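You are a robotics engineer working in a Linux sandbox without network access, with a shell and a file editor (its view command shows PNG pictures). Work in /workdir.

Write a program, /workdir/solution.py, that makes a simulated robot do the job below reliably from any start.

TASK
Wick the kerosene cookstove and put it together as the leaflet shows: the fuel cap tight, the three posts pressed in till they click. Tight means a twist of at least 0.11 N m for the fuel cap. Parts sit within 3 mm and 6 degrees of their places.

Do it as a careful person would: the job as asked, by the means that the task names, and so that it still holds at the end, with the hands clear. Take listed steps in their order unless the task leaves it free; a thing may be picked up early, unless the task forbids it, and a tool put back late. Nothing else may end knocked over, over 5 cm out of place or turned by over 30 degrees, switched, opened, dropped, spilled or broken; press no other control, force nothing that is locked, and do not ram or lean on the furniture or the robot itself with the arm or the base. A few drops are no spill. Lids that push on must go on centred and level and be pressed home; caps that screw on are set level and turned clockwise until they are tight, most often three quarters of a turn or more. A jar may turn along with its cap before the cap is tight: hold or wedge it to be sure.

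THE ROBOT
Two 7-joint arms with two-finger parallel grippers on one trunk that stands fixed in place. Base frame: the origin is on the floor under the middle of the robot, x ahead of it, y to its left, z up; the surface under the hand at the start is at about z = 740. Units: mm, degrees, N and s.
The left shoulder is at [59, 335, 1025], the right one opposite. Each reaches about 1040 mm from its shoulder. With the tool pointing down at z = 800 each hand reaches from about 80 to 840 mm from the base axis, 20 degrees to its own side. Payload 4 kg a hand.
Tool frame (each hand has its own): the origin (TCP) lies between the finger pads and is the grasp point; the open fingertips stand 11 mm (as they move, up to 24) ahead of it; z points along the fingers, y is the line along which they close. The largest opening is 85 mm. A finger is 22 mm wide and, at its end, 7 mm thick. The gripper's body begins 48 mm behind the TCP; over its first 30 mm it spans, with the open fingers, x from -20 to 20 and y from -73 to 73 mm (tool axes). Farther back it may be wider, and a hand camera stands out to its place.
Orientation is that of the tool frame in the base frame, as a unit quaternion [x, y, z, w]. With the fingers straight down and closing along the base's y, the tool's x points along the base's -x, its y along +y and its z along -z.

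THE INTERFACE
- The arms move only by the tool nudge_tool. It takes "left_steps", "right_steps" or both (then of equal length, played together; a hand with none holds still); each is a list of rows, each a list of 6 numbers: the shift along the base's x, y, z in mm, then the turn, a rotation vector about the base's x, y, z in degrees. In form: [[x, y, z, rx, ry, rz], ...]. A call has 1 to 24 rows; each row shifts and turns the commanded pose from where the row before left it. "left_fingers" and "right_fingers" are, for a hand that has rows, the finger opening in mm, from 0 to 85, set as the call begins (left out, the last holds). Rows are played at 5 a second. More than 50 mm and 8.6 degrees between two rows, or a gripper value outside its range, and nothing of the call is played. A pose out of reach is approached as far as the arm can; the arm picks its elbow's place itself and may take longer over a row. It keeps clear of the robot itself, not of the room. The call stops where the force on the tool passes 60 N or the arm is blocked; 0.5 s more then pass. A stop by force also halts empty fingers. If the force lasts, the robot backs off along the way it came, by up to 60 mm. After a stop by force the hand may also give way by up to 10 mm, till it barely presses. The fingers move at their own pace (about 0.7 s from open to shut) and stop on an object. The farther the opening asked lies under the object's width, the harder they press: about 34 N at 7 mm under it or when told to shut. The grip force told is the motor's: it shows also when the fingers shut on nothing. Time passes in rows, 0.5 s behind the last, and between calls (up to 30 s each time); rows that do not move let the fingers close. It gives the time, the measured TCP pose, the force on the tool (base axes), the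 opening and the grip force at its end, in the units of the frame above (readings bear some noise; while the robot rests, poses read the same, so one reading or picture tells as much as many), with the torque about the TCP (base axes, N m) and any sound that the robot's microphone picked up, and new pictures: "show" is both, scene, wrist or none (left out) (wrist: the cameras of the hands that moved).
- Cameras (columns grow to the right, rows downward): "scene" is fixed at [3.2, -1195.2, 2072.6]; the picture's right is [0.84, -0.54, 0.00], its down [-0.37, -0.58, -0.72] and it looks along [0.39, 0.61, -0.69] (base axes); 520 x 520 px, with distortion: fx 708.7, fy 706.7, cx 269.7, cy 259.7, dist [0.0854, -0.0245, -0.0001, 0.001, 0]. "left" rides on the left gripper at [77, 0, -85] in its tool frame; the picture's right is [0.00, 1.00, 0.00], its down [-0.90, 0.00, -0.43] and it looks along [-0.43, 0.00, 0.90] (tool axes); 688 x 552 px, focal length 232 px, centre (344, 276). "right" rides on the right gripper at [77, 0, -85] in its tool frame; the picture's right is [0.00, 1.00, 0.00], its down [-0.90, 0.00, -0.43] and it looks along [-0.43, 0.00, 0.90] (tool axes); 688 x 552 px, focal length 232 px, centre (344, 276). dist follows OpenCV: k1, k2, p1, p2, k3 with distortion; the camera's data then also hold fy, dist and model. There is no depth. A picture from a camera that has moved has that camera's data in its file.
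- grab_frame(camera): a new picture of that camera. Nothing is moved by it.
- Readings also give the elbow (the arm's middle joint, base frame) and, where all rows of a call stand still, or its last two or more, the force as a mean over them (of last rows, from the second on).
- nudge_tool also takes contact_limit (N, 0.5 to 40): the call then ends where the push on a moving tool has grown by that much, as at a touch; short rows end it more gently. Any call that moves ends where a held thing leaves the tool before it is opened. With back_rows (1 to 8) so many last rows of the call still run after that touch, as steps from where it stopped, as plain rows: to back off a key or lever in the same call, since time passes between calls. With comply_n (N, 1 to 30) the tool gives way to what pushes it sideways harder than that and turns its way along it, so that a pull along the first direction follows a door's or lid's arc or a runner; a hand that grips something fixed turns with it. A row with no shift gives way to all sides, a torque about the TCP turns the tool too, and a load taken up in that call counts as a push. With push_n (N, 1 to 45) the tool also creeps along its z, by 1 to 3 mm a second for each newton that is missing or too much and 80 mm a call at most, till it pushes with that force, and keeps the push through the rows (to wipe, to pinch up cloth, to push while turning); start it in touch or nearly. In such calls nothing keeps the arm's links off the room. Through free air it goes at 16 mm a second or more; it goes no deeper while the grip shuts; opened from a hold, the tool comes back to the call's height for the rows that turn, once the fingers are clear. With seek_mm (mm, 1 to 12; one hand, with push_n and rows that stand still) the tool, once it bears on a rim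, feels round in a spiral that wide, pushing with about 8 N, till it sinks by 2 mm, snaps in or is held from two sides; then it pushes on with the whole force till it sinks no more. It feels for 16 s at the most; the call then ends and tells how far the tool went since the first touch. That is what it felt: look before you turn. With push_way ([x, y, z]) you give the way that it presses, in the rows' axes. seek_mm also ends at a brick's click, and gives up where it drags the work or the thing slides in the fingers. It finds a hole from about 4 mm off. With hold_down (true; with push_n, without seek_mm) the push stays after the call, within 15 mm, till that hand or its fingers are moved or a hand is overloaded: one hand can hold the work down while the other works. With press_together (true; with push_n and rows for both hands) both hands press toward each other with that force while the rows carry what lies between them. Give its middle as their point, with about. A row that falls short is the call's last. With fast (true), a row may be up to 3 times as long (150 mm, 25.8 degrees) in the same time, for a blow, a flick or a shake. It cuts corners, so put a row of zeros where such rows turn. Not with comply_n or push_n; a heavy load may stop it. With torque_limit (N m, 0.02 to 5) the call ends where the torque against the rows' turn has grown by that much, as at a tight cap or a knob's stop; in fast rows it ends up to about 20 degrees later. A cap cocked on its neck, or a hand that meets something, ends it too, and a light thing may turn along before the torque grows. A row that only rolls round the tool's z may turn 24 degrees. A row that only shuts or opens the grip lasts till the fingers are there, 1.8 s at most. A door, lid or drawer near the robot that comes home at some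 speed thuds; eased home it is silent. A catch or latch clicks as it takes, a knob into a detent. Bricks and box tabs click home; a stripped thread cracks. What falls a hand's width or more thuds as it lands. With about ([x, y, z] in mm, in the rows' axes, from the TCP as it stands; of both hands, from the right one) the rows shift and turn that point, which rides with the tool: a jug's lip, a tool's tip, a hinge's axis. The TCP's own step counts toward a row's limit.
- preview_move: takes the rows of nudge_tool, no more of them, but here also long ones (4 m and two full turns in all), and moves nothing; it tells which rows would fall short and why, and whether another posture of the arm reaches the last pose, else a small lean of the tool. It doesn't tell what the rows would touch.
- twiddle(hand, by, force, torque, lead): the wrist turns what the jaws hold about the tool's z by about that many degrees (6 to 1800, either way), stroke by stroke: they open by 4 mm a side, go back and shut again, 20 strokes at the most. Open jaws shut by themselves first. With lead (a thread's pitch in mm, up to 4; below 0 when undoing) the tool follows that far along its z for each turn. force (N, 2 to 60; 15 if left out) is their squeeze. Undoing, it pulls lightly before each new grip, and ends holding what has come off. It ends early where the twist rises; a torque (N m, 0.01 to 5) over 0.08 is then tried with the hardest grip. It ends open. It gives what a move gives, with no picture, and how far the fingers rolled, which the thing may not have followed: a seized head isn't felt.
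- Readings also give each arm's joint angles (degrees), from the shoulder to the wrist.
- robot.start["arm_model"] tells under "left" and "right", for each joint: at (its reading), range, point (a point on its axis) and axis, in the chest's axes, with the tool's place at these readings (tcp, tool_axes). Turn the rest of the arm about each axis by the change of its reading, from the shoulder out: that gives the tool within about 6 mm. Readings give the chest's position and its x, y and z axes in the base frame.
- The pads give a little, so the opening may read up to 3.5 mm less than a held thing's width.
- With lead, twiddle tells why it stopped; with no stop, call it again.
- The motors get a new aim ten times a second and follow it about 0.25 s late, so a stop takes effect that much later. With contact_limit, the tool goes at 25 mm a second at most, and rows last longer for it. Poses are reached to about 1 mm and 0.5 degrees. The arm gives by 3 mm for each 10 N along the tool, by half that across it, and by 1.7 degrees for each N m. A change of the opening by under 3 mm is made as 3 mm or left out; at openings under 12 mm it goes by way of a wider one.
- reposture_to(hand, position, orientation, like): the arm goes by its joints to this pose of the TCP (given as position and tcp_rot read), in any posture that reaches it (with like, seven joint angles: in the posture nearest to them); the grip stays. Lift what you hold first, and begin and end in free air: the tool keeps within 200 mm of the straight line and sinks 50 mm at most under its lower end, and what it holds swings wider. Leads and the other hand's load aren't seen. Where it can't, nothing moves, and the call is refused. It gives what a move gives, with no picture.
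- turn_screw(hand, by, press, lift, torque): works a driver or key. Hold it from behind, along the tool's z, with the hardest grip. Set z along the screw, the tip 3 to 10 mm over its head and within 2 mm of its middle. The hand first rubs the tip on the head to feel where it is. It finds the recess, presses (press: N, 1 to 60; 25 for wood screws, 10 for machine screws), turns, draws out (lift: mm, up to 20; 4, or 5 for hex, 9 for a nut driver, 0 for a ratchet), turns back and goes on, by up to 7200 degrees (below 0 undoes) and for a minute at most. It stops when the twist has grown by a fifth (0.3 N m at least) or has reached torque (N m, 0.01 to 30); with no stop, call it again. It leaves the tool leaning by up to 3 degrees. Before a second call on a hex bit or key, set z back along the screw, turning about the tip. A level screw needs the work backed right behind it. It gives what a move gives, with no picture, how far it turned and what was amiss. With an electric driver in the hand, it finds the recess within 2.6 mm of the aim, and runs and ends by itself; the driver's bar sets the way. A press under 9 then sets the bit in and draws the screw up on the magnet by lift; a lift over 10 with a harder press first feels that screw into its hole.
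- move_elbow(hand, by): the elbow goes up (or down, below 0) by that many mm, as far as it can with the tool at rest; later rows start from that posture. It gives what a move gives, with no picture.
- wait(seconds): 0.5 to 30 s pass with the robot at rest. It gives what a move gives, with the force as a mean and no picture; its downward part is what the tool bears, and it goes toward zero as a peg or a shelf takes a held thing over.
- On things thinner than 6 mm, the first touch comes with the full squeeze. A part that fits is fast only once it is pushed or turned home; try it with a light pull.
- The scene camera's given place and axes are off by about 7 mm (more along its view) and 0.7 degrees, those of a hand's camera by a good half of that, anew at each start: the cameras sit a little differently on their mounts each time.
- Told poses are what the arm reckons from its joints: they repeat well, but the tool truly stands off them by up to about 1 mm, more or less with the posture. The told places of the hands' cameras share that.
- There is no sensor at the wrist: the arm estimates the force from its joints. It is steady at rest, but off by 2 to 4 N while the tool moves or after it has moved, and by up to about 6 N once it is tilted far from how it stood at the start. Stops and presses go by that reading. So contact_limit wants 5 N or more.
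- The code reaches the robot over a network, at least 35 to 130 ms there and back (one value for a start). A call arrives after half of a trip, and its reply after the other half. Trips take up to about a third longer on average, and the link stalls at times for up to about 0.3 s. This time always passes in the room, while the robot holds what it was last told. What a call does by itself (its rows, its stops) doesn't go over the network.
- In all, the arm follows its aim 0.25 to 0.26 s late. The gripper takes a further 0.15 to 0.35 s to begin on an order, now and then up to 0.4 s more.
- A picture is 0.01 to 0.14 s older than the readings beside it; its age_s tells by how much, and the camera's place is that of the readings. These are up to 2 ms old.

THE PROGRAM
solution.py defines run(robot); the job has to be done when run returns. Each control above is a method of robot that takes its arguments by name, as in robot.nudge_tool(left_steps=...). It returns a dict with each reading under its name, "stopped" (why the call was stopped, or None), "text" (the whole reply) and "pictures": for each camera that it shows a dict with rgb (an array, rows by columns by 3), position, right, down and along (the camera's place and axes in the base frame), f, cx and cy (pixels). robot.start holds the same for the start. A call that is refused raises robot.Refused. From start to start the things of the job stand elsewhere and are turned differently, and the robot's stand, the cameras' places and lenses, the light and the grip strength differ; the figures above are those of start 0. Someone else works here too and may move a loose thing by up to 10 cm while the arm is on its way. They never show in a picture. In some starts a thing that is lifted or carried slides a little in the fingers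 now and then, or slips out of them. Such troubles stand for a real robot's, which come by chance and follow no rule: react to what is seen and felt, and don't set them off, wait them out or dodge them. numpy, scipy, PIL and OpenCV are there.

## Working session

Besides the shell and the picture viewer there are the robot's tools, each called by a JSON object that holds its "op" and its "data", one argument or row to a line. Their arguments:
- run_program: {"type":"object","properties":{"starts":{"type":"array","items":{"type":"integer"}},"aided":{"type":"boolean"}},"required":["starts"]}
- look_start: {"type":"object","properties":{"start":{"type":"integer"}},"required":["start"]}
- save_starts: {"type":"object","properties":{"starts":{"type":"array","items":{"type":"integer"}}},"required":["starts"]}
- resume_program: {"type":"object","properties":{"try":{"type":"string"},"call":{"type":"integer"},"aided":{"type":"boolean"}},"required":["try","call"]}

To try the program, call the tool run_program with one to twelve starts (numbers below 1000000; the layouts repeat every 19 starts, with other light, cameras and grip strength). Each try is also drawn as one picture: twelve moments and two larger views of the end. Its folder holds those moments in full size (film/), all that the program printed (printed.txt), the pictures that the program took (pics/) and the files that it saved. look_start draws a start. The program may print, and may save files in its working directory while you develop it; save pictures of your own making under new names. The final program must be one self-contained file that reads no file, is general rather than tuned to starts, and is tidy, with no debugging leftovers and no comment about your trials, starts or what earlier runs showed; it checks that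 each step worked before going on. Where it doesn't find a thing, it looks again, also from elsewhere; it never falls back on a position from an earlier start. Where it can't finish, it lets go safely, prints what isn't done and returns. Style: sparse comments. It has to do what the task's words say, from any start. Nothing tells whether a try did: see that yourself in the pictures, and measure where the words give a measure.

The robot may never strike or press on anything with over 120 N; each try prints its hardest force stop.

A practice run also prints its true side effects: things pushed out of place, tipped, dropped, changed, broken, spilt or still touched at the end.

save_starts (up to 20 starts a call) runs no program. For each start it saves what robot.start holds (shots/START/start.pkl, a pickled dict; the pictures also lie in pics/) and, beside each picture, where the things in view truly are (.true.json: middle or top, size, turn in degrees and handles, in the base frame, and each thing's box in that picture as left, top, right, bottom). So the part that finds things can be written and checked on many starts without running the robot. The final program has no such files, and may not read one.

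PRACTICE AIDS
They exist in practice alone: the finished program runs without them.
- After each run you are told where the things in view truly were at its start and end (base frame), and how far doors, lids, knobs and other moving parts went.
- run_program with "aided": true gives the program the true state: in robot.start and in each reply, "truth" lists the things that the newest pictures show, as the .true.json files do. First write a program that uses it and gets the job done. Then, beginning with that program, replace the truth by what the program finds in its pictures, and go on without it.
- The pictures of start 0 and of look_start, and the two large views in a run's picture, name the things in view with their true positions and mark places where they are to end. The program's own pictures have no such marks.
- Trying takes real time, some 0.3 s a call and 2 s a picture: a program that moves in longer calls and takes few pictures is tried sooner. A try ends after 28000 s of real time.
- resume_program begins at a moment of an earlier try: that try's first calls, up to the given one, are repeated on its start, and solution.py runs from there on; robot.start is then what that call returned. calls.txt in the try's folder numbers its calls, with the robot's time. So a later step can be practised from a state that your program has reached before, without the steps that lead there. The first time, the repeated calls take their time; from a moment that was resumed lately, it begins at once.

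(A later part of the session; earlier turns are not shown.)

```bash
cd /workdir && ls && wc -l src/*.py && cat build.sh lg.sh calls.sh && cat src/a_geom.py src/b_view.py
```

```text
build.sh
c9.pkl
c9l.pkl
c9r.pkl
calls.sh
ed.py
fit0.py
fit1.py
geo.py
kin.py
lg.sh
lib0.py
lib1.py
m.py
mont.py
mounts.pkl
o0.txt
o1.txt
off.py
p2.py
pics
prof.py
runs
shots
solution.py
src
start0
t1.py
t10.py
t2.py
t3.py
t4.py
t5.py
t6.py
t7.py
t8.py
t9.py
tr.py
v
vw.py
x_cap.py
x_hdr.py
x_survey.py
  271 src/a_geom.py
  195 src/b_view.py
  150 src/c_find.py
  181 src/d_arm.py
  114 src/e_bench.py
  129 src/f_plan.py
  328 src/g_job.py
   16 src/h_run.py
   40 src/z_dev.py
 1424 total
#!/bin/bash
# build.sh [extra dev files]; no args = final
cd /workdir
if [ $# -eq 0 ]; then cat src/[a-y]_*.py > solution.py; else cat src/[a-y]_*.py src/z_dev.py $(for f in "$@"; do [ -f $f ] && echo $f; done) > solution.py; fi
python -c "import ast;ast.parse(open('solution.py').read())" && wc -l solution.py
#!/bin/bash
# lg.sh run [from-regex] : dev notes, wicks left out
grep '^##\|^view' runs/$1/log.txt | awk '/^view/{v=$2;next}{print v, $0}' | sed -n "/${2:-plan}/,\$p" | sed 's/## //; s/flame sleeve//; s/  */ /g; s/\[ /[/g' | cut -c1-${W:-150}
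#!/bin/bash
# calls.sh run viewA viewB
sed -n "/^view $2 /,/^view $3 /p" runs/$1/log.txt | grep -v '^## \(load\|stove\)' | sed "s/{'contact_limit': 7.0}/CL/; s/ ([0-9.]*)//; s/ T \[[^]]*\]//; s/ q \[[^]]*\]//; s/nudge //; s/(.* hand): //; s/_fingers//; s/, / /g" | cut -c1-${W:-110}
"""Wicks and assembles the kerosene cookstove in the leaflet's order. Units: mm, degrees, N."""
from collections import namedtuple
from functools import cached_property

import cv2
import numpy as np
from scipy.ndimage import gaussian_filter1d
from scipy.spatial import cKDTree
from scipy.spatial.transform import Rotation

X, Y, UP = np.eye(3)
SIDES = ("left", "right")


class Trouble(Exception):
    """A step did not come off."""


class Slipped(Trouble):
    """A part has left the fingers."""

    def __init__(self, message, shape, place):
        super().__init__(message)
        self.shape, self.place = shape, place


class Lost(Trouble):
    """A part is nowhere to be seen."""


# ---------------------------------------------------------------- geometry

def norm(v):
    return np.linalg.norm(v, axis=-1)


def unit(v):
    v = np.asarray(v, float)
    return v / (norm(v)[..., None] + 1e-12)


def turn(rotvec):
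    return cv2.Rodrigues(np.radians(np.asarray(rotvec, float)))[0]


def rotvec(R):
    return np.degrees(Rotation.from_matrix(R).as_rotvec())


def polar(radius, angle, z=0.0):
    a = np.radians(angle)
    return np.stack(np.broadcast_arrays(radius * np.cos(a), radius * np.sin(a), z), -1)


def bearing(v):
    return np.degrees(np.arctan2(v[1], v[0]))


def angle(a, b):
    return np.degrees(np.arccos(np.clip(unit(a) @ unit(b), -1, 1)))


def grid(low, high, cell):
    return np.stack(np.meshgrid(*(np.arange(a, b + 1e-6, cell) for a, b in zip(low, high)), indexing="ij"), -1)


def tool_axes(heading, tilt):
    """Fingers down, leaning by tilt toward heading, with the camera on the upper side."""
    return turn(UP * heading) @ turn(-Y * tilt) @ np.diag([1.0, -1.0, -1.0])


class Pose:
    def __init__(self, p=(0, 0, 0), R=np.eye(3)):
        self.p, self.R = np.array(p, float), R

    def __call__(self, points):
        return np.asarray(points, float) @ self.R.T + self.p

    def __matmul__(self, other):
        return Pose(self(other.p), self.R @ other.R)

    def __add__(self, shift):
        return Pose(self.p + shift, self.R)

    def __sub__(self, shift):
        return Pose(self.p - shift, self.R)

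    @property
    def inv(self):
        return Pose(-self.p @ self.R, self.R.T)

    @property
    def axis(self):
        return self.R[:, 2]

    @property
    def tilt(self):
        return angle(self.axis, UP)

    def turned(self, rotation, about):
        Q = turn(rotation)
        return Pose(about + Q @ (self.p - about), Q @ self.R)

    def toward(self, other, share):
        Q = turn(share * rotvec(other.R @ self.R.T))
        return Pose(self.p + share * (other.p - self.p), Q @ self.R)


def spin(degrees):
    return Pose(R=turn(UP * degrees))


def along(foot, axis):
    """A pose with its origin at foot and its z along axis."""
    hinge = np.cross(UP, axis)
    return Pose(foot, turn(angle(axis, UP) * (unit(hinge) if norm(hinge) > 1e-6 else X)))


# ---------------------------------------------------------------- the hand

def tip_reach(opening):
    """How far the fingertips stand ahead of the TCP."""
    return np.sqrt(57.15 ** 2 - (opening / 2 - 4.9) ** 2) - 33.1


def hand_boxes(opening):
    """The hand as boxes (x0, x1, y0, y1, z0, z1) in the tool frame, fingers first."""
    g, tip = opening / 2, tip_reach(opening)
    finger = [(-11, 11, g, g + 7.5, tip - 38, tip), (-7.5, 7.5, g, g + 13.5, tip - 44, tip - 6.5),
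              (-14, 14, g + 1, g + 15, tip - 44, tip - 37)]
    levels = np.linspace(tip - 42, -66 - 0.5 * g, 4)
    inner, outer = np.array([0.85, 0.5, 0.15]) * g, np.linspace(g + 30, 63 + 0.22 * g, 4)
    for k in range(3):
        half = 16 + 2 * k
        finger.append((-half, half, inner[k], max(outer[k:k + 2]), levels[k + 1], levels[k]))
    boxes = [b for x0, x1, y0, y1, z0, z1 in finger
             for b in ((x0, x1, y0, y1, z0, z1), (x0, x1, -y1, -y0, z0, z1))]
    return np.array(boxes + [(-16, 16, -30, 30, -100, -50), (-20, 20, -68, 68, -98, -64),
                             (-58, 40, -40, 40, -145, -82), (40, 104, -20, 20, -128, -76),
                             (-46, 84, -50, 50, -168, -138), (-47, 47, -47, 47, -350, -145)], float)


def box_corners(box):
    return np.stack(np.meshgrid(box[:2], box[2:4], box[4:]), -1).reshape(-1, 3)


def hand_points(opening):
    return np.concatenate([box_corners(box) for box in hand_boxes(opening)])


# ---------------------------------------------------------------- the parts

def circle(radius, z, centre=(0, 0, 0)):
    a = np.linspace(0, 360, int(np.clip(radius * 1.6, 14, 64)), endpoint=False)
    return polar(radius, a, z) + centre, polar(1, a + 90)


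def line(a, b, spacing=4.0):
    a, b = np.array(a, float), np.array(b, float)
    n = int(np.clip(norm(b - a) / spacing, 3, 16))
    return a + np.outer((np.arange(n) + 0.5) / n, b - a), np.tile(unit(b - a), (n, 1))


def joined(edges):
    return tuple(np.concatenate(column) for column in zip(*edges))


class Shape:
    """A body turned about z from a profile of (radius, z) corners, plus any other edges and bulk."""

    def __init__(self, name, profile, rims=None, edges=(), bulk=()):
        self.name = name
        profile = np.array(profile, float)
        self.faces = list(zip(profile[:-1], profile[1:]))
        self.edges = joined([circle(r, z) for r, z in (profile if rims is None else rims) if r] + list(edges))
        skin = list(bulk)
        for a, b in self.faces:
            for r, z in np.linspace(a, b, int(norm(b - a) / 5) + 2):
                skin.append(polar(r, np.linspace(0, 360, int(r * 1.2) + 4, endpoint=False), z))
        self.skin = np.concatenate(skin)
        self.radius, self.height = profile[:, 0].max(), self.skin[:, 2].max()
        self.middle = UP * self.height / 2

    def outline(self, eye):
        """Points and tangents of the edges that show from eye, all in the shape's own frame."""
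        edges = [self.edges]
        for (r0, z0), (r1, z1) in self.faces:
            if r0 == r1 and z1 - z0 > 9 and norm(eye[:2]) > 1.15 * r0:
                half = np.degrees(np.arccos(r0 / norm(eye[:2])))
                edges += [line(polar(r0, a, z0), polar(r0, a, z1)) for a in bearing(eye) + np.array([half, -half])]
        points, tangents = joined(edges)
        seen = ~self.hides(points, eye)
        return points[seen], tangents[seen]

    def hides(self, points, eye):
        d = eye - points
        near = 1.0 / norm(d)
        hidden = np.zeros(len(points), bool)
        (x, y, z), (dx, dy, dz) = points.T, d.T
        with np.errstate(all="ignore"):
            for (r0, z0), (r1, z1) in self.faces:
                if z0 == z1:
                    t = (z0 - z) / dz
                    r = np.hypot(x + t * dx, y + t * dy)
                    hidden |= (t > near) & (t < 1) & (r > min(r0, r1)) & (r < max(r0, r1))
                    continue
                k = (r1 - r0) / (z1 - z0)
                r = r0 + k * (z - z0)
                a = dx * dx + dy * dy - (k * dz) ** 2
                b = x * dx + y * dy - r * k * dz
                root = np.sqrt(b * b - a * (x * x + y * y - r * r))
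                for t in ((-b - root) / a, (-b + root) / a):
                    hidden |= (t > near) & (t < 1) & (np.abs(z + t * dz - (z0 + z1) / 2) < abs(z1 - z0) / 2)
        return hidden


TABLE_Z, BOARD_Z = 740.0, 752.0
# The stove's frame: its origin lies on the board under the burner, the filler neck toward -x.
TUBES = polar(36, np.arange(8) * 45, 95)
SOCKETS = polar(83, np.arange(3) * 120, 78.3)
NECK = np.array([-90, 0, 85.0])
TANK_TOP, PLATE_TOP, POST_SHOULDER = 60.0, 90.0, 124.0
LUGS = (60, 180, 300)


def pegs(tops, radius):
    return [polar(radius, np.arange(0, 360, 30), -d) + top for top in tops for d in range(0, 20, 4)]


def lug_edges():
    corners = [(38, -3.5, 24), (96, -3.5, 24), (96, 3.5, 24), (38, 3.5, 24), (38, -3.5, 24)]
    return [line(*spin(a)([p, q]), 7) for a in LUGS for p, q in zip(corners, corners[1:])]


def lug_bulk():
    return [spin(a)(grid((38, -3.5, 3), (96, 3.5, 24), 3.5).reshape(-1, 3)) for a in LUGS]


STOVE = Shape("stove", [(112, 8), (112, 50), (104, 60), (43, 60), (43, 87), (62.2, 87), (62.2, 90.2), (56, 90.2),
                        (53, 95), (50, 95), (48, 90), (26, 90), (21.1, 99.4), (0, 99.4)],
              rims=[(62.2, 90.2), (21.1, 99.4)],
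              edges=[circle(r, 0, c) for c in SOCKETS for r in (5.9, 9.5)] + [circle(11.1, 0, NECK)],
              bulk=pegs(SOCKETS, 9.5) + pegs([NECK], 11) + pegs(TUBES, 6.5)
              + [polar(np.arange(60, 125, 4), -60, 74), *pegs([polar(122, -60, 88)], 10)])
CAP = Shape("fuel cap", [(0, 15), (11.5, 15), (11.5, 0), (14.4, 0), (14.4, 18), (0, 18)],
            rims=[(11.5, 0), (14.4, 0), (14.4, 18)])
WICK = Shape("wick", [(0, 0), (3, 0), (4, 2.5), (4, 55.5), (3, 58), (0, 58)], rims=[(3.4, 0.5), (3.4, 57.5)])
NARROW = Shape("narrow flame sleeve", [(26, 0), (26, 70)])
SPREADER = Shape("flame spreader", [(0, 0), (22, 0), (25, 7), (29.6, 7), (29.6, 9), (7, 9), (7, 25), (0, 25)],
                 rims=[(22, 0), (29.6, 8.6), (7, 25)])
WIDE = Shape("wide flame sleeve", [(44.5, 0), (44.5, 82)])
CASING = Shape("burner casing", [(56.4, 0), (56.4, 94.3)])
POST = Shape("stove post", [(0, 0), (3.3, 0), (4.5, 3), (4.5, 17), (6.5, 17), (6.5, 124), (3.5, 124), (3.5, 131),
                            (1.8, 136), (0, 136)], rims=[(3.5, 0.5), (6.5, 17), (6.5, 124), (2, 135.5)])
RING = Shape("pot ring", [(65, 0), (98.5, 0), (98.5, 4), (65, 4), (65, 0)], rims=[(65, 2.3), (98.5, 2.5)],
             edges=lug_edges() + [circle(4.8, 3, c) for c in SOCKETS * (1, 1, 0)], bulk=lug_bulk())
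REVERSIBLE = (WICK, NARROW, WIDE, CASING)
HOLDERS = {WICK: Shape("wick holder", [(14, 0), (14, 23), (5.5, 23)]),
           POST: Shape("post holder", [(14, 0), (14, 16), (6, 16)])}
BOARD_HALF, BOARD_AHEAD = np.array([160, 400.0]), 5.0
BOARD_CORNERS = np.c_[BOARD_HALF * [(1, 1), (-1, 1), (-1, -1), (1, -1), (1, 1)], np.zeros(5)]
# The board's bulk takes in the leaflet that leans behind it and the walls beside and behind it.
BOARD = Shape("board", [(1, 0)], edges=[line(a, b) for a, b in zip(BOARD_CORNERS, BOARD_CORNERS[1:])], rims=[],
              bulk=[np.linspace(a, b, 260) for a, b in zip(BOARD_CORNERS, BOARD_CORNERS[1:])]
              + [np.linspace((164, y, -12), (290, y, 260), 30) for y in np.linspace(-212, 212, 44)]
              + [grid(low, high, 25).reshape(-1, 3) for low, high in (((-600, 605, 0), (365, 605, 750)),
                                                                      ((365, -700, 0), (365, 605, 500)))])
STANDS = {WICK: Shape("wick in its holder", [(14, 0), (14, 23), (4, 23), (4, 56), (0, 58)],
                      rims=[(14, 0), (14, 23), (3.6, 57.5)]),
          POST: Shape("post in its holder", [(14, 0), (14, 16), (6.5, 16), (6.5, 124), (3.5, 124), (3.5, 133), (0, 136)],
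                      rims=[(14, 0), (14, 16), (6.5, 124), (3, 134)])}


# ---------------------------------------------------------------- pictures

class View:
    """One picture. A hand camera's view has the tool's pose, and a mount that calibration corrects."""

    def __init__(self, picture, arm=None):
        self.rgb, self.arm = picture["rgb"], arm
        self.focal = np.array([picture["f"], picture.get("fy", picture["f"])])
        self.centre = np.array([picture["cx"], picture["cy"]])
        self.dist = picture.get("dist")
        self.told = Pose(picture["position"], np.c_[picture["right"], picture["down"], picture["along"]])
        self.tool, self.opening = (arm.pose, arm.opening) if arm else (None, None)
        self.screens = []

    @property
    def camera(self):
        return self.tool @ self.arm.mount if self.arm else self.told

    def pixels(self, q):
        """Where points given in the camera's frame show."""
        xy = q[..., :2] / np.maximum(q[..., 2:], 1.0)
        if self.dist is not None:
            r2 = np.minimum((xy ** 2).sum(-1, keepdims=True), 1.0)
            xy = xy * (1 + self.dist[0] * r2 + self.dist[1] * r2 ** 2)
        return xy * self.focal + self.centre

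    def project(self, points):
        return self.pixels(self.camera.inv(points))

    def shows(self, point):
        """Whether the point is in plain sight, from not too far aside."""
        return sample(self.free, self.project(point[None]))[0] > 0.5 and angle(self.camera.p - point, UP) < 45

    @cached_property
    def image(self):
        return cv2.GaussianBlur(self.rgb.astype(np.float32), (0, 0), 0.6)

    @cached_property
    def tones(self):
        """Log red and log blue over green, and log brightness."""
        red, green, blue = np.log(cv2.GaussianBlur(self.rgb.astype(np.float32), (0, 0), 0.9) + 6).transpose(2, 0, 1)
        return np.dstack([red - green, blue - green, (red + green + blue) / 3])

    @cached_property
    def marks(self):
        """How red each pixel is, and how much paler than its surroundings, from 0 to 1."""
        red, blue, light = self.tones.transpose(2, 0, 1)
        pale = cv2.morphologyEx(light.copy(), cv2.MORPH_TOPHAT, np.ones((15, 15), np.uint8))
        return np.clip(np.dstack([(red + 0.7 * np.minimum(blue, 0) - 0.35) / 0.35, (pale - 0.15) / 0.35]), 0, 1)

    @cached_property
    def free(self):
        """1 where the own gripper is not in the way."""
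        mask = np.ones(self.rgb.shape[:2], np.uint8)
        mask[:2] = mask[-2:] = mask[:, :2] = mask[:, -2:] = 0
        if self.arm:
            for box in hand_boxes(self.opening)[:14]:
                corners = self.pixels(self.arm.mount.inv(box_corners(box)))
                cv2.fillConvexPoly(mask, cv2.convexHull(np.rint(corners).astype(np.int32)), 0)
        return cv2.erode(mask, np.ones((3, 3), np.uint8)).astype(np.float32)


def sample(image, uv):
    """The image at any array of pixel places; 0 outside it."""
    flat = np.clip(uv, -9, 2000).reshape(-1, 2).astype(np.float32)
    rows = -(-max(len(flat), 1) // 1024)
    grid = np.resize(flat, (rows, 1024, 2)) if len(flat) else np.zeros((1, 1, 2), np.float32)
    values = cv2.remap(image, grid, None, cv2.INTER_LINEAR)
    return values.reshape((-1,) + image.shape[2:])[:len(flat)].reshape(uv.shape[:-1] + image.shape[2:])


# ---------------------------------------------------------------- fitting shapes to edges

Match = namedtuple("Match", "points normals found weights")


class Fit(namedtuple("Fit", "pose support count")):
    @property
    def evidence(self):
        """Edges found count for the pose, edges missed against it."""
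        return (self.support - 0.3) * self.count


def match_edges(view, shape, seen, reach):
    """Looks for the picture's edge across each point of the shape's outline; seen is its pose to the camera."""
    points, tangents = shape.outline(seen.inv.p)
    q = seen(points)
    uv = view.pixels(q)
    keep = (q[:, 2] > 20) & (sample(view.free, uv) > 0.99)
    for other, pose in view.screens:
        if other is not shape:
            to_other = pose.inv @ view.camera
            keep &= ~other.hides(to_other(q), to_other.p)
    points, uv = points[keep], uv[keep]
    run = unit(view.pixels(seen(points + 0.5 * tangents[keep])) - uv)
    normals = run[:, ::-1] * (1, -1)
    steps = np.arange(-np.ceil(2 * reach) - 6, np.ceil(2 * reach) + 7) / 2
    spots = uv[:, None] + normals[:, None] * steps[:, None]
    strip = sum(sample(view.image, spots + k * run[:, None]) for k in (-1, 0, 1)) / 3
    # Smoothing merges the two sides of a thin rim into one edge.
    slope = gaussian_filter1d(norm(strip[:, 2:] - strip[:, :-2]), 1.5, axis=1, mode="nearest")[:, 4:-4]
    level = gaussian_filter1d(strip.mean(-1), 2, axis=1)[:, 6:-6] + 25
    before, at, after = slope[:, :-2], slope[:, 1:-1], slope[:, 2:]
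    contrast = np.clip((at - 1.8) / level / 0.085, 0, None)
    strength = np.where((at >= before) & (at > after), contrast / np.sqrt(1 + contrast ** 2), 0)
    strength *= sample(view.free, spots[:, 6:-6]) > 0.5
    steps = steps[6:-6]
    best = np.arange(len(uv)), np.argmax(strength * np.exp(-0.5 * (steps / reach) ** 2), 1)
    bend = np.minimum(before[best] - 2 * at[best] + after[best], -1e-6)
    offset = steps[best[1]] + np.clip(0.25 * (before[best] - after[best]) / bend, -0.25, 0.25)
    return Match(points, normals, uv + normals * offset[:, None], strength[best])


def misses(view, match, seen):
    return ((view.pixels(seen(match.points)) - match.found) * match.normals).sum(1)


def solve(layout, spreads, reaches):
    """Finds the parameters for which the (view, shape, pose to camera) terms of layout lie on edges."""
    spreads = np.array(spreads, float)
    x = np.zeros(len(spreads))
    for reach in reaches:
        matches = [match_edges(*term, reach) for term in layout(x)]
        weights = np.concatenate([m.weights for m in matches])

        def residuals(at):
            return np.concatenate([misses(view, m, seen) for (view, _, seen), m in zip(layout(at), matches)])

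        r = residuals(x)
        J = np.stack([(residuals(x + 0.05 * e) - r) / 0.05 for e in np.eye(len(x))], 1)
        step = np.zeros(len(x))
        for scale in (0.7 * reach, 0.4 * reach, 0.3 * reach):
            w = weights / (1 + ((r + J @ step) / scale) ** 2) ** 2 / max(1.0, 0.4 * reach) ** 2
            step = -np.linalg.solve(J.T @ (J * w[:, None]) + np.diag(spreads ** -2), J.T @ (w * r) + x / spreads ** 2)
        x = x + step
    return x


def support(shape, pose, views):
    """The share of the visible outline that lies on edges, and how many of its points are visible."""
    hits = []
    for view in views:
        seen = view.camera.inv @ pose
        match = match_edges(view, shape, seen, 1.5)
        hits.append(match.weights * np.exp(-0.5 * (misses(view, match, seen) / 0.8) ** 2))
    hits = np.concatenate(hits)
    return hits.sum() / (len(hits) + 5), len(hits)


def fit(shape, pose, views, spreads, reaches=(6, 4, 3, 2, 1.5), axes=np.eye(3), about=None):
    """Refines a pose; spreads are the shifts along and the turns about the axes that it may take."""
    spreads = np.array(spreads, float)
    loose = spreads > 0
    about = pose(shape.middle) if about is None else about
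    cameras = [view.camera.inv for view in views]

    def posed(x):
        change = np.zeros(6)
        change[loose] = x
        return pose.turned(axes @ change[3:], about) + axes @ change[:3]

    def layout(x):
        now = posed(x)
        return [(view, shape, camera @ now) for view, camera in zip(views, cameras)]

    best = posed(solve(layout, spreads[loose], reaches))
    return Fit(best, *support(shape, best, views))


def best_fit(shape, poses, views, *arguments, **options):
    return max((fit(shape, pose, views, *arguments, **options) for pose in poses), key=lambda found: found.evidence)


def calibrate(arm, stove, views):
    """Corrects the camera's mount from several views of the stove. Gives the stove's pose."""
    shifts = grid((-12, -12, 0), (12, 12, 0), 6).reshape(-1, 3)
    seems = [best_fit(STOVE, [stove + s for s in shifts], [view], (6, 6, 6, 0, 0, 0), (4, 3, 2, 1.5)).pose.p - stove.p
             for view in views]
    effects = [np.c_[-view.camera.R, X, Y] for view in views]
    rough = np.linalg.lstsq(np.concatenate(effects), np.concatenate(seems), rcond=None)[0]

    def unpack(x):
        return (arm.mount @ Pose(rough[:3] + x[:3], turn(x[3:6])),
                stove @ spin(x[8]) + (*(rough[3:] + x[6:8]), 0))

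    def layout(x):
        mount, place = unpack(x)
        return [(view, STOVE, ((view.tool + shift) @ mount).inv @ place)
                for view, shift in zip(views, x[9:].reshape(-1, 3))]

    spreads = [5] * 3 + [0.5] * 3 + [5] * 3 + [0.15] * 3 * len(views)
    arm.mount, stove = unpack(solve(layout, spreads, (3, 2.5, 2, 1.5, 1.5)))
    return stove
```

```bash
cd /workdir && cat src/c_find.py src/d_arm.py
```

```text
# ---------------------------------------------------------------- finding things

def spot_stove(views):
    """The tank's rough middle: a ring of deep green round something that is not green."""
    cell = 5
    places = grid((250, -550, BOARD_Z + TANK_TOP), (1050, 550, BOARD_Z + TANK_TOP), cell)[:, :, 0]
    radius = norm(grid((-160, -160), (160, 160), cell))
    zones = [((radius > a) & (radius < b)).astype(np.float32) for a, b in ((72, 106), (-1, 45), (135, 160))]
    score = 0
    for view in views:
        uv = view.project(places)
        seen, tones = sample(view.free, uv), sample(view.tones, uv)
        green = -tones[..., 0] - 2 * np.maximum(tones[..., 1] - 0.05, 0)
        if seen.any():
            green = np.clip((green - np.median(green[seen > 0.5]) - 0.12) / 0.2, 0, 1) * seen
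            ring, middle, around = (cv2.filter2D(green, -1, zone / zone.sum()) for zone in zones)
            score = score + (ring - 0.5 * middle - around) / len(views)
    best = np.unravel_index(np.argmax(score), score.shape)
    return places[best] - UP * TANK_TOP, score[best]


def fit_stove(middle, views):
    """The stove's pose near middle, turned whichever way fits best."""
    tries = [Pose(middle) @ spin(yaw) for yaw in range(0, 360, 15)]
    return best_fit(STOVE, tries, views, (9, 9, 6, 0, 0, 9), (7, 5, 3, 2, 1.5))


# The tilts at which a part may come to rest, and the points at which its colour leaves a mark.
RESTS = {CAP: (0, 30, 90, 150, 180), WICK: (90,), NARROW: (0, 16, 90), SPREADER: (0, 25, 150), WIDE: (0, 12, 90),
         CASING: (0, 10, 90), POST: (90,), RING: (0, 180), STANDS[WICK]: (0,), STANDS[POST]: (0,)}
MARKS = {CAP: (0, polar(10, np.arange(0, 360, 45), 9)), WICK: (1, np.outer(np.arange(5, 56, 7), UP)),
         STANDS[WICK]: (1, np.outer(np.arange(33, 56, 5), UP))}


class EdgeMap:
    """The edges and marks of several views laid on level planes; they agree on the plane where they truly lie."""
    CELL, RISE = 2.5, 5.0

    def __init__(self, views, low, high):
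        self.views, self.levels = views, {}
        self.places = grid((*low, 0), (*high, 0), self.CELL)[:, :, 0].astype(np.float32)

    def level(self, k):
        """The cosine and sine of twice each cell's edge angle, scaled by the edge's strength, and the marks."""
        if k not in self.levels:
            z, size = k * self.RISE, self.places.shape[1::-1]
            total, weights = 0, 0.02
            for view in self.views:
                to_camera = view.camera.inv
                plane = np.c_[to_camera.R[:, 1::-1] * self.CELL, to_camera(self.places[0, 0] + UP * z)]
                warp = np.vstack([plane[:2] * view.focal[:, None] + np.outer(view.centre, plane[2]), plane[2]])
                tones, marks, free = (cv2.warpPerspective(image, warp, size, flags=cv2.WARP_INVERSE_MAP + 1)
                                      for image in (view.tones, view.marks, view.free))
                gx, gy = (cv2.Sobel(tones, -1, *order, ksize=1) for order in ((0, 1), (1, 0)))
                xx, yy, xy = (cv2.transform(a * b, np.ones((1, 3))) for a, b in ((gx, gx), (gy, gy), (gx, gy)))
                ray = self.places + np.float32(UP * z - view.camera.p)
                steep = ray[..., 2] ** 2 / np.einsum("ijk,ijk->ij", ray, ray)
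                weight = cv2.erode(free, None) * steep ** 2 * (ray @ np.float32(view.camera.axis) > 0)
                energy = xx + yy + 0.02
                total = total + weight * np.array([(xx - yy) / energy, 2 * xy / energy, *marks.transpose(2, 0, 1)])
                weights = weights + weight
            self.levels[k] = [cv2.GaussianBlur(layer, (0, 0), 0.7) for layer in total / weights]
        return self.levels[k]

    def gather(self, points, mixes):
        """For each cell, the sum over the points shifted there of the layers, mixed as each point asks."""
        total = np.zeros(self.places.shape[:2], np.float32)
        rows, columns = total.shape
        for (i, j, k), mix in zip(np.rint(points / (self.CELL, self.CELL, self.RISE)).astype(int), mixes.tolist()):
            source = np.s_[max(i, 0):rows + min(i, 0), max(j, 0):columns + min(j, 0)]
            target = np.s_[max(-i, 0):rows - max(i, 0), max(-j, 0):columns - max(j, 0)]
            for share, layer in zip(mix, self.level(k)):
                if share:
                    total[target] += share * layer[source]
        return total

    def score(self, shape, rest):
        """How well the shape fits at each cell; rest is its pose over the origin."""
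        points, tangents = shape.outline(rest.inv(UP * 5000))
        every = np.linspace(0, len(points) - 1, min(len(points), 70)).astype(int)
        tx, ty, _ = (tangents[every] @ rest.R.T).T
        score = self.gather(rest(points[every]), np.c_[ty * ty - tx * tx, -2 * tx * ty] / (tx @ tx + ty @ ty + 4))
        if shape in MARKS:
            layer, points = MARKS[shape]
            score = (score + self.gather(rest(points), np.tile(np.eye(4)[2 + layer], (len(points), 1)) / len(points))) / 2
        return score

    def peaks(self, shape, rests, allowed, count):
        """For each of the likeliest places of the shape, its likeliest poses there."""
        scores = np.array([self.score(shape, rest) for rest in rests])
        best = np.where(allowed, scores.max(0), -1)
        for _ in range(count):
            if best.max() <= 0:
                return
            near = norm(self.places - self.places[np.unravel_index(np.argmax(best), best.shape)]) < 16
            local, places = scores[:, near], self.places[near]
            good = [k for k in np.argsort(-local.max(1)) if local[k].max() > 0.6 * local.max()]
            good.sort(key=lambda k: not is_level(rests[k]))
            yield [rests[k] + places[np.argmax(local[k])] for k in good[:12]]
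            best[near] = -1


def resting(shape, floors):
    """The poses in which the shape may rest, with its middle over the origin."""
    turns = []
    for tilt in RESTS[shape]:
        if tilt % 180:
            step = 40 if tilt != 90 else 8 if shape in HOLDERS else 15
            turns += [turn(polar(tilt, a)) for a in range(0, 180 if tilt == 90 and shape in REVERSIBLE else 360, step)]
        else:
            turns += [turn(X * tilt) @ turn(UP * a) for a in range(0, 120 if shape is RING else 1, 10)]
    return [Pose(-(R @ shape.middle) * (1, 1, 0) + UP * (floor - (shape.skin @ R[2]).min()), R)
            for R in turns for floor in (floors if abs(R[2, 2]) % 1 < 1e-6 or R[2, 2] < 0 else floors[:1])]


def is_level(pose):
    return abs(pose.axis[2]) > 0.99999


def refit(shape, pose, views, reaches=(4, 3, 2, 1.5, 1.5)):
    """Refines a resting pose: a level one stays level and keeps its height."""
    yaw = 6 if shape is RING else 0
    if is_level(pose):
        return fit(shape, pose, views, (5, 5, 0, 0, 0, yaw), reaches)
    hinge = unit(np.cross(UP, pose.axis))
    axes = np.c_[hinge, np.cross(pose.axis, hinge), pose.axis]
    return fit(shape, pose, views, (5, 3, 4, 8, 8, yaw), reaches, axes)


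def colour_fits(shape, pose, views):
    """Whether the shape's colour shows. A post is a mirror, and is told by the dark hole that it hides."""
    if shape is STANDS[POST]:
        spots = pose([UP * 16, *polar(10, np.arange(0, 360, 45), 16)])
        light = np.array([sample(view.tones, view.project(spots))[:, 2] for view in views])
        dev('hole', np.round(np.median(light[:, 1:], 1) - light[:, 0], 2), quiet=True)
        return np.mean(np.median(light[:, 1:], 1) - light[:, 0]) < 0.8
    if shape not in MARKS:
        return True
    layer, points = MARKS[shape]
    return np.mean([sample(view.marks, view.project(pose(points)))[:, layer].mean() for view in views]) > 0.3


def nearest(views, point, count=4):
    """The views that show the point from closest by."""
    def distance(view):
        return norm(view.camera.p - point) / max(sample(view.free, view.project(point[None]))[0], 0.01)

    return sorted(views, key=distance)[:count]


# ---------------------------------------------------------------- the arms

SHOULDER = np.array([60, -330, 1025.0])
UPPER_ARM, FOREARM, WRIST_TO_TCP = 420.8, 314.3, 309.4
MIRROR = {"left": np.array([1, -1.0, 1]), "right": np.ones(3)}
DOWN = tool_axes(0, 0)

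# What a hand holds, with its pose in the tool frame.
Load = namedtuple("Load", "shape pose grasp")


def riding_points(opening, load):
    return np.concatenate([hand_points(opening)] + ([load.pose(load.shape.skin[::5])] if load else []))


def raised(tool, points, ceiling):
    """The tool, lifted as far as needed for the points that ride with it to be over the ceiling."""
    return tool + UP * max(0, ceiling - tool(points)[:, 2].min())


def wrapped(degrees):
    return (degrees + 180) % 360 - 180


def joint_angles(side, tool):
    """The posture with the elbow at its highest, or None out of reach."""
    p, x, z = np.array([tool.p, tool.R[:, 0], tool.axis]) * MIRROR[side]
    wrist = p - WRIST_TO_TCP * z - SHOULDER
    span = norm(wrist)
    if not 270 < span < 722:
        return None
    aim = wrist / span
    cos = (UPPER_ARM ** 2 + span ** 2 - FOREARM ** 2) / (2 * UPPER_ARM * span)
    upper = aim * cos + unit(UP - aim * aim[2]) * np.sqrt(1 - cos ** 2)
    fore = (wrist - UPPER_ARM * upper) / FOREARM
    hinge, knuckle = unit(np.cross(UP, aim)), unit(np.cross(fore, z))

    def between(a, b, axis):
        return np.degrees(np.arctan2(np.cross(a, b) @ axis, a @ b))

    return np.array([bearing(aim), between(UP, upper, hinge), 0, between(upper, fore, hinge),
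                     -between(hinge, knuckle, fore), between(fore, z, knuckle), -between(np.cross(z, knuckle), x, z)])


def strain(side, tool):
    """0 for an easy posture, about 1 near a limit or a singularity, infinite beyond."""
    q = joint_angles(side, tool)
    if q is None:
        return np.inf
    shares = np.clip([(65 - q[3]) / 38, (q[3] - 115) / 22, (45 - q[5]) / 27, (q[5] - 95) / 17,
                      (abs(q[4]) - 60) / 70, (abs(q[6]) - 70) / 85], 0, None)
    return np.inf if shares.max() > 1 else float(shares @ shares)


class Rig:
    """The robot with its newest readings."""

    def __init__(self, robot):
        self.robot, self.reading, self.sounds = robot, dict(robot.start), ""
        self.arms = {side: Arm(self, side) for side in SIDES}

    def call(self, name, **arguments):
        reply = getattr(self.robot, name)(**arguments)
        self.reading.update(reply)
        self.sounds += str(reply.get("heard", ""))
        return reply


class Arm:
    def __init__(self, rig, side):
        self.rig, self.side, self.load = rig, side, None
        self.shoulder = SHOULDER * MIRROR[side]
        self.aim = self.pose
        self.mount = self.pose.inv @ View(rig.reading["pictures"][side]).told

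    def read(self, name):
        return np.array(self.rig.reading[f"{self.side}_{name}"], float)

    @property
    def pose(self):
        return Pose(self.read("position"), Rotation.from_quat(self.read("tcp_rot")).as_matrix())

    @property
    def opening(self):
        return float(self.read("opening"))

    def heading_to(self, point):
        return bearing(point - self.shoulder)

    def view(self):
        return View(self.rig.call("grab_frame", camera=self.side)["pictures"][self.side], self)

    def play(self, rows, fingers=None, **options):
        """Tells whether the rows ran to their end, and keeps track of the commanded pose."""
        if fingers is not None:
            options[f"{self.side}_fingers"] = float(np.clip(fingers, 0, 85))
        rows = np.array(rows, float)
        for chunk in np.split(rows, range(24, len(rows), 24)):
            stopped = self.rig.call("nudge_tool", **{f"{self.side}_steps": chunk.tolist()}, **options)["stopped"]
            for row in chunk:
                self.aim = Pose(self.aim.p + row[:3], turn(row[3:]) @ self.aim.R)
            dev('aim', (self.pose.p - self.aim.p).round(1), rotvec(self.pose.R @ self.aim.R.T).round(1), quiet=True)
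            if stopped or "push_n" in options:
                self.aim = self.pose
            elif chunk.any() and self.at(self.aim, 2.5, 2):
                self.aim = self.aim.toward(self.pose, 0.35)
            if self.load and self.opening < max(1.0, self.load.grasp.width - 5):
                shape, self.load = self.load.shape, None
                raise Slipped(f"the {shape.name} slipped out of the hand", shape, self.pose.p)
            if stopped:
                return False
        return True

    def grip(self, opening):
        return self.play([np.zeros(6)], opening)

    def follow(self, *poses, stride=40, **options):
        """Moves in straight lines through the poses."""
        rows, last = [], self.aim
        for pose in poses:
            step = np.r_[pose.p - last.p, rotvec(pose.R @ last.R.T)]
            count = int(max(norm(step[:3]) / stride, norm(step[3:]) / 7.5)) + 1
            rows += [step / count] * count
            last = pose
        return self.play(rows, **options)

    def at(self, pose, distance, degrees):
        return norm(self.pose.p - pose.p) < distance and norm(rotvec(pose.R @ self.pose.R.T)) < degrees

    def settle(self, pose):
        for _ in range(2):
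            if not self.at(pose, 0.8, 0.4):
                self.follow(pose)

    def arc(self, goal):
        """Poses on the straight way to goal, rolling the way round that the last joint allows."""
        def split(tool):
            swing = rotvec(along(tool.p, -tool.axis).R)
            return swing, bearing(turn(-swing) @ tool.R[:, 0])

        start, sign = self.pose, MIRROR[self.side][1]
        (swing0, roll0), (swing1, roll1) = split(start), split(goal)
        near0 = self.heading_to(start.p) + sign * self.read("joint angles")[6]
        near1 = self.heading_to(goal.p) + sign * joint_angles(self.side, goal)[6]
        roll0, roll1 = near0 + wrapped(roll0 - near0), near1 + wrapped(roll1 - near1)
        count = int(max(norm(goal.p - start.p) / 38, np.hypot(norm(swing1 - swing0), roll1 - roll0) / 7)) + 1
        return [Pose(start.p + s * (goal.p - start.p),
                     turn(swing0 + s * (swing1 - swing0)) @ turn(UP * (roll0 + s * (roll1 - roll0))) @ DOWN)
                for s in np.arange(1, count + 1) / count]

    def raise_elbow(self):
        q = joint_angles(self.side, self.pose)
        if q is not None and SHOULDER[2] + UPPER_ARM * np.cos(np.radians(q[1])) > self.read("elbow")[2] + 12:
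            self.rig.call("move_elbow", hand=self.side, by=300)

    def aloft(self, tool, ceiling):
        """The pose, lifted over the ceiling and leaning outward as far as it takes to be in reach there."""
        hinge, riding = unit(np.cross(tool.p - self.shoulder, UP)), riding_points(self.opening, self.load)
        for lean in range(0, 61, 4):
            pose = raised(tool.turned(hinge * lean, tool.p), riding, ceiling)
            q = joint_angles(self.side, pose)
            if q is not None and q[3] > 27:
                return pose
        raise Trouble("a pose is out of reach")

    def fly(self, goal, ceiling, fingers=None):
        """Goes to the pose over goal without sinking under the ceiling, and ends in the planned posture."""
        goal = self.aloft(goal, ceiling)
        self.follow(*(self.aloft(pose, ceiling) for pose in self.arc(goal)), fingers=fingers)
        self.raise_elbow()
        planned = joint_angles(self.side, goal)
        if not self.at(goal, 8, 3):
            self.follow(goal)
        if not self.at(goal, 8, 3) or np.abs(self.read("joint angles") - planned)[[3, 5, 6]].max() > 70:
            self.rig.call("reposture_to", hand=self.side, position=goal.p.tolist(), like=planned.tolist(),
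                          orientation=Rotation.from_matrix(goal.R).as_quat().tolist())
            self.aim = self.pose
        if not self.at(goal, 8, 3):
            raise Trouble(f"the {self.side} arm did not get where it should")
```

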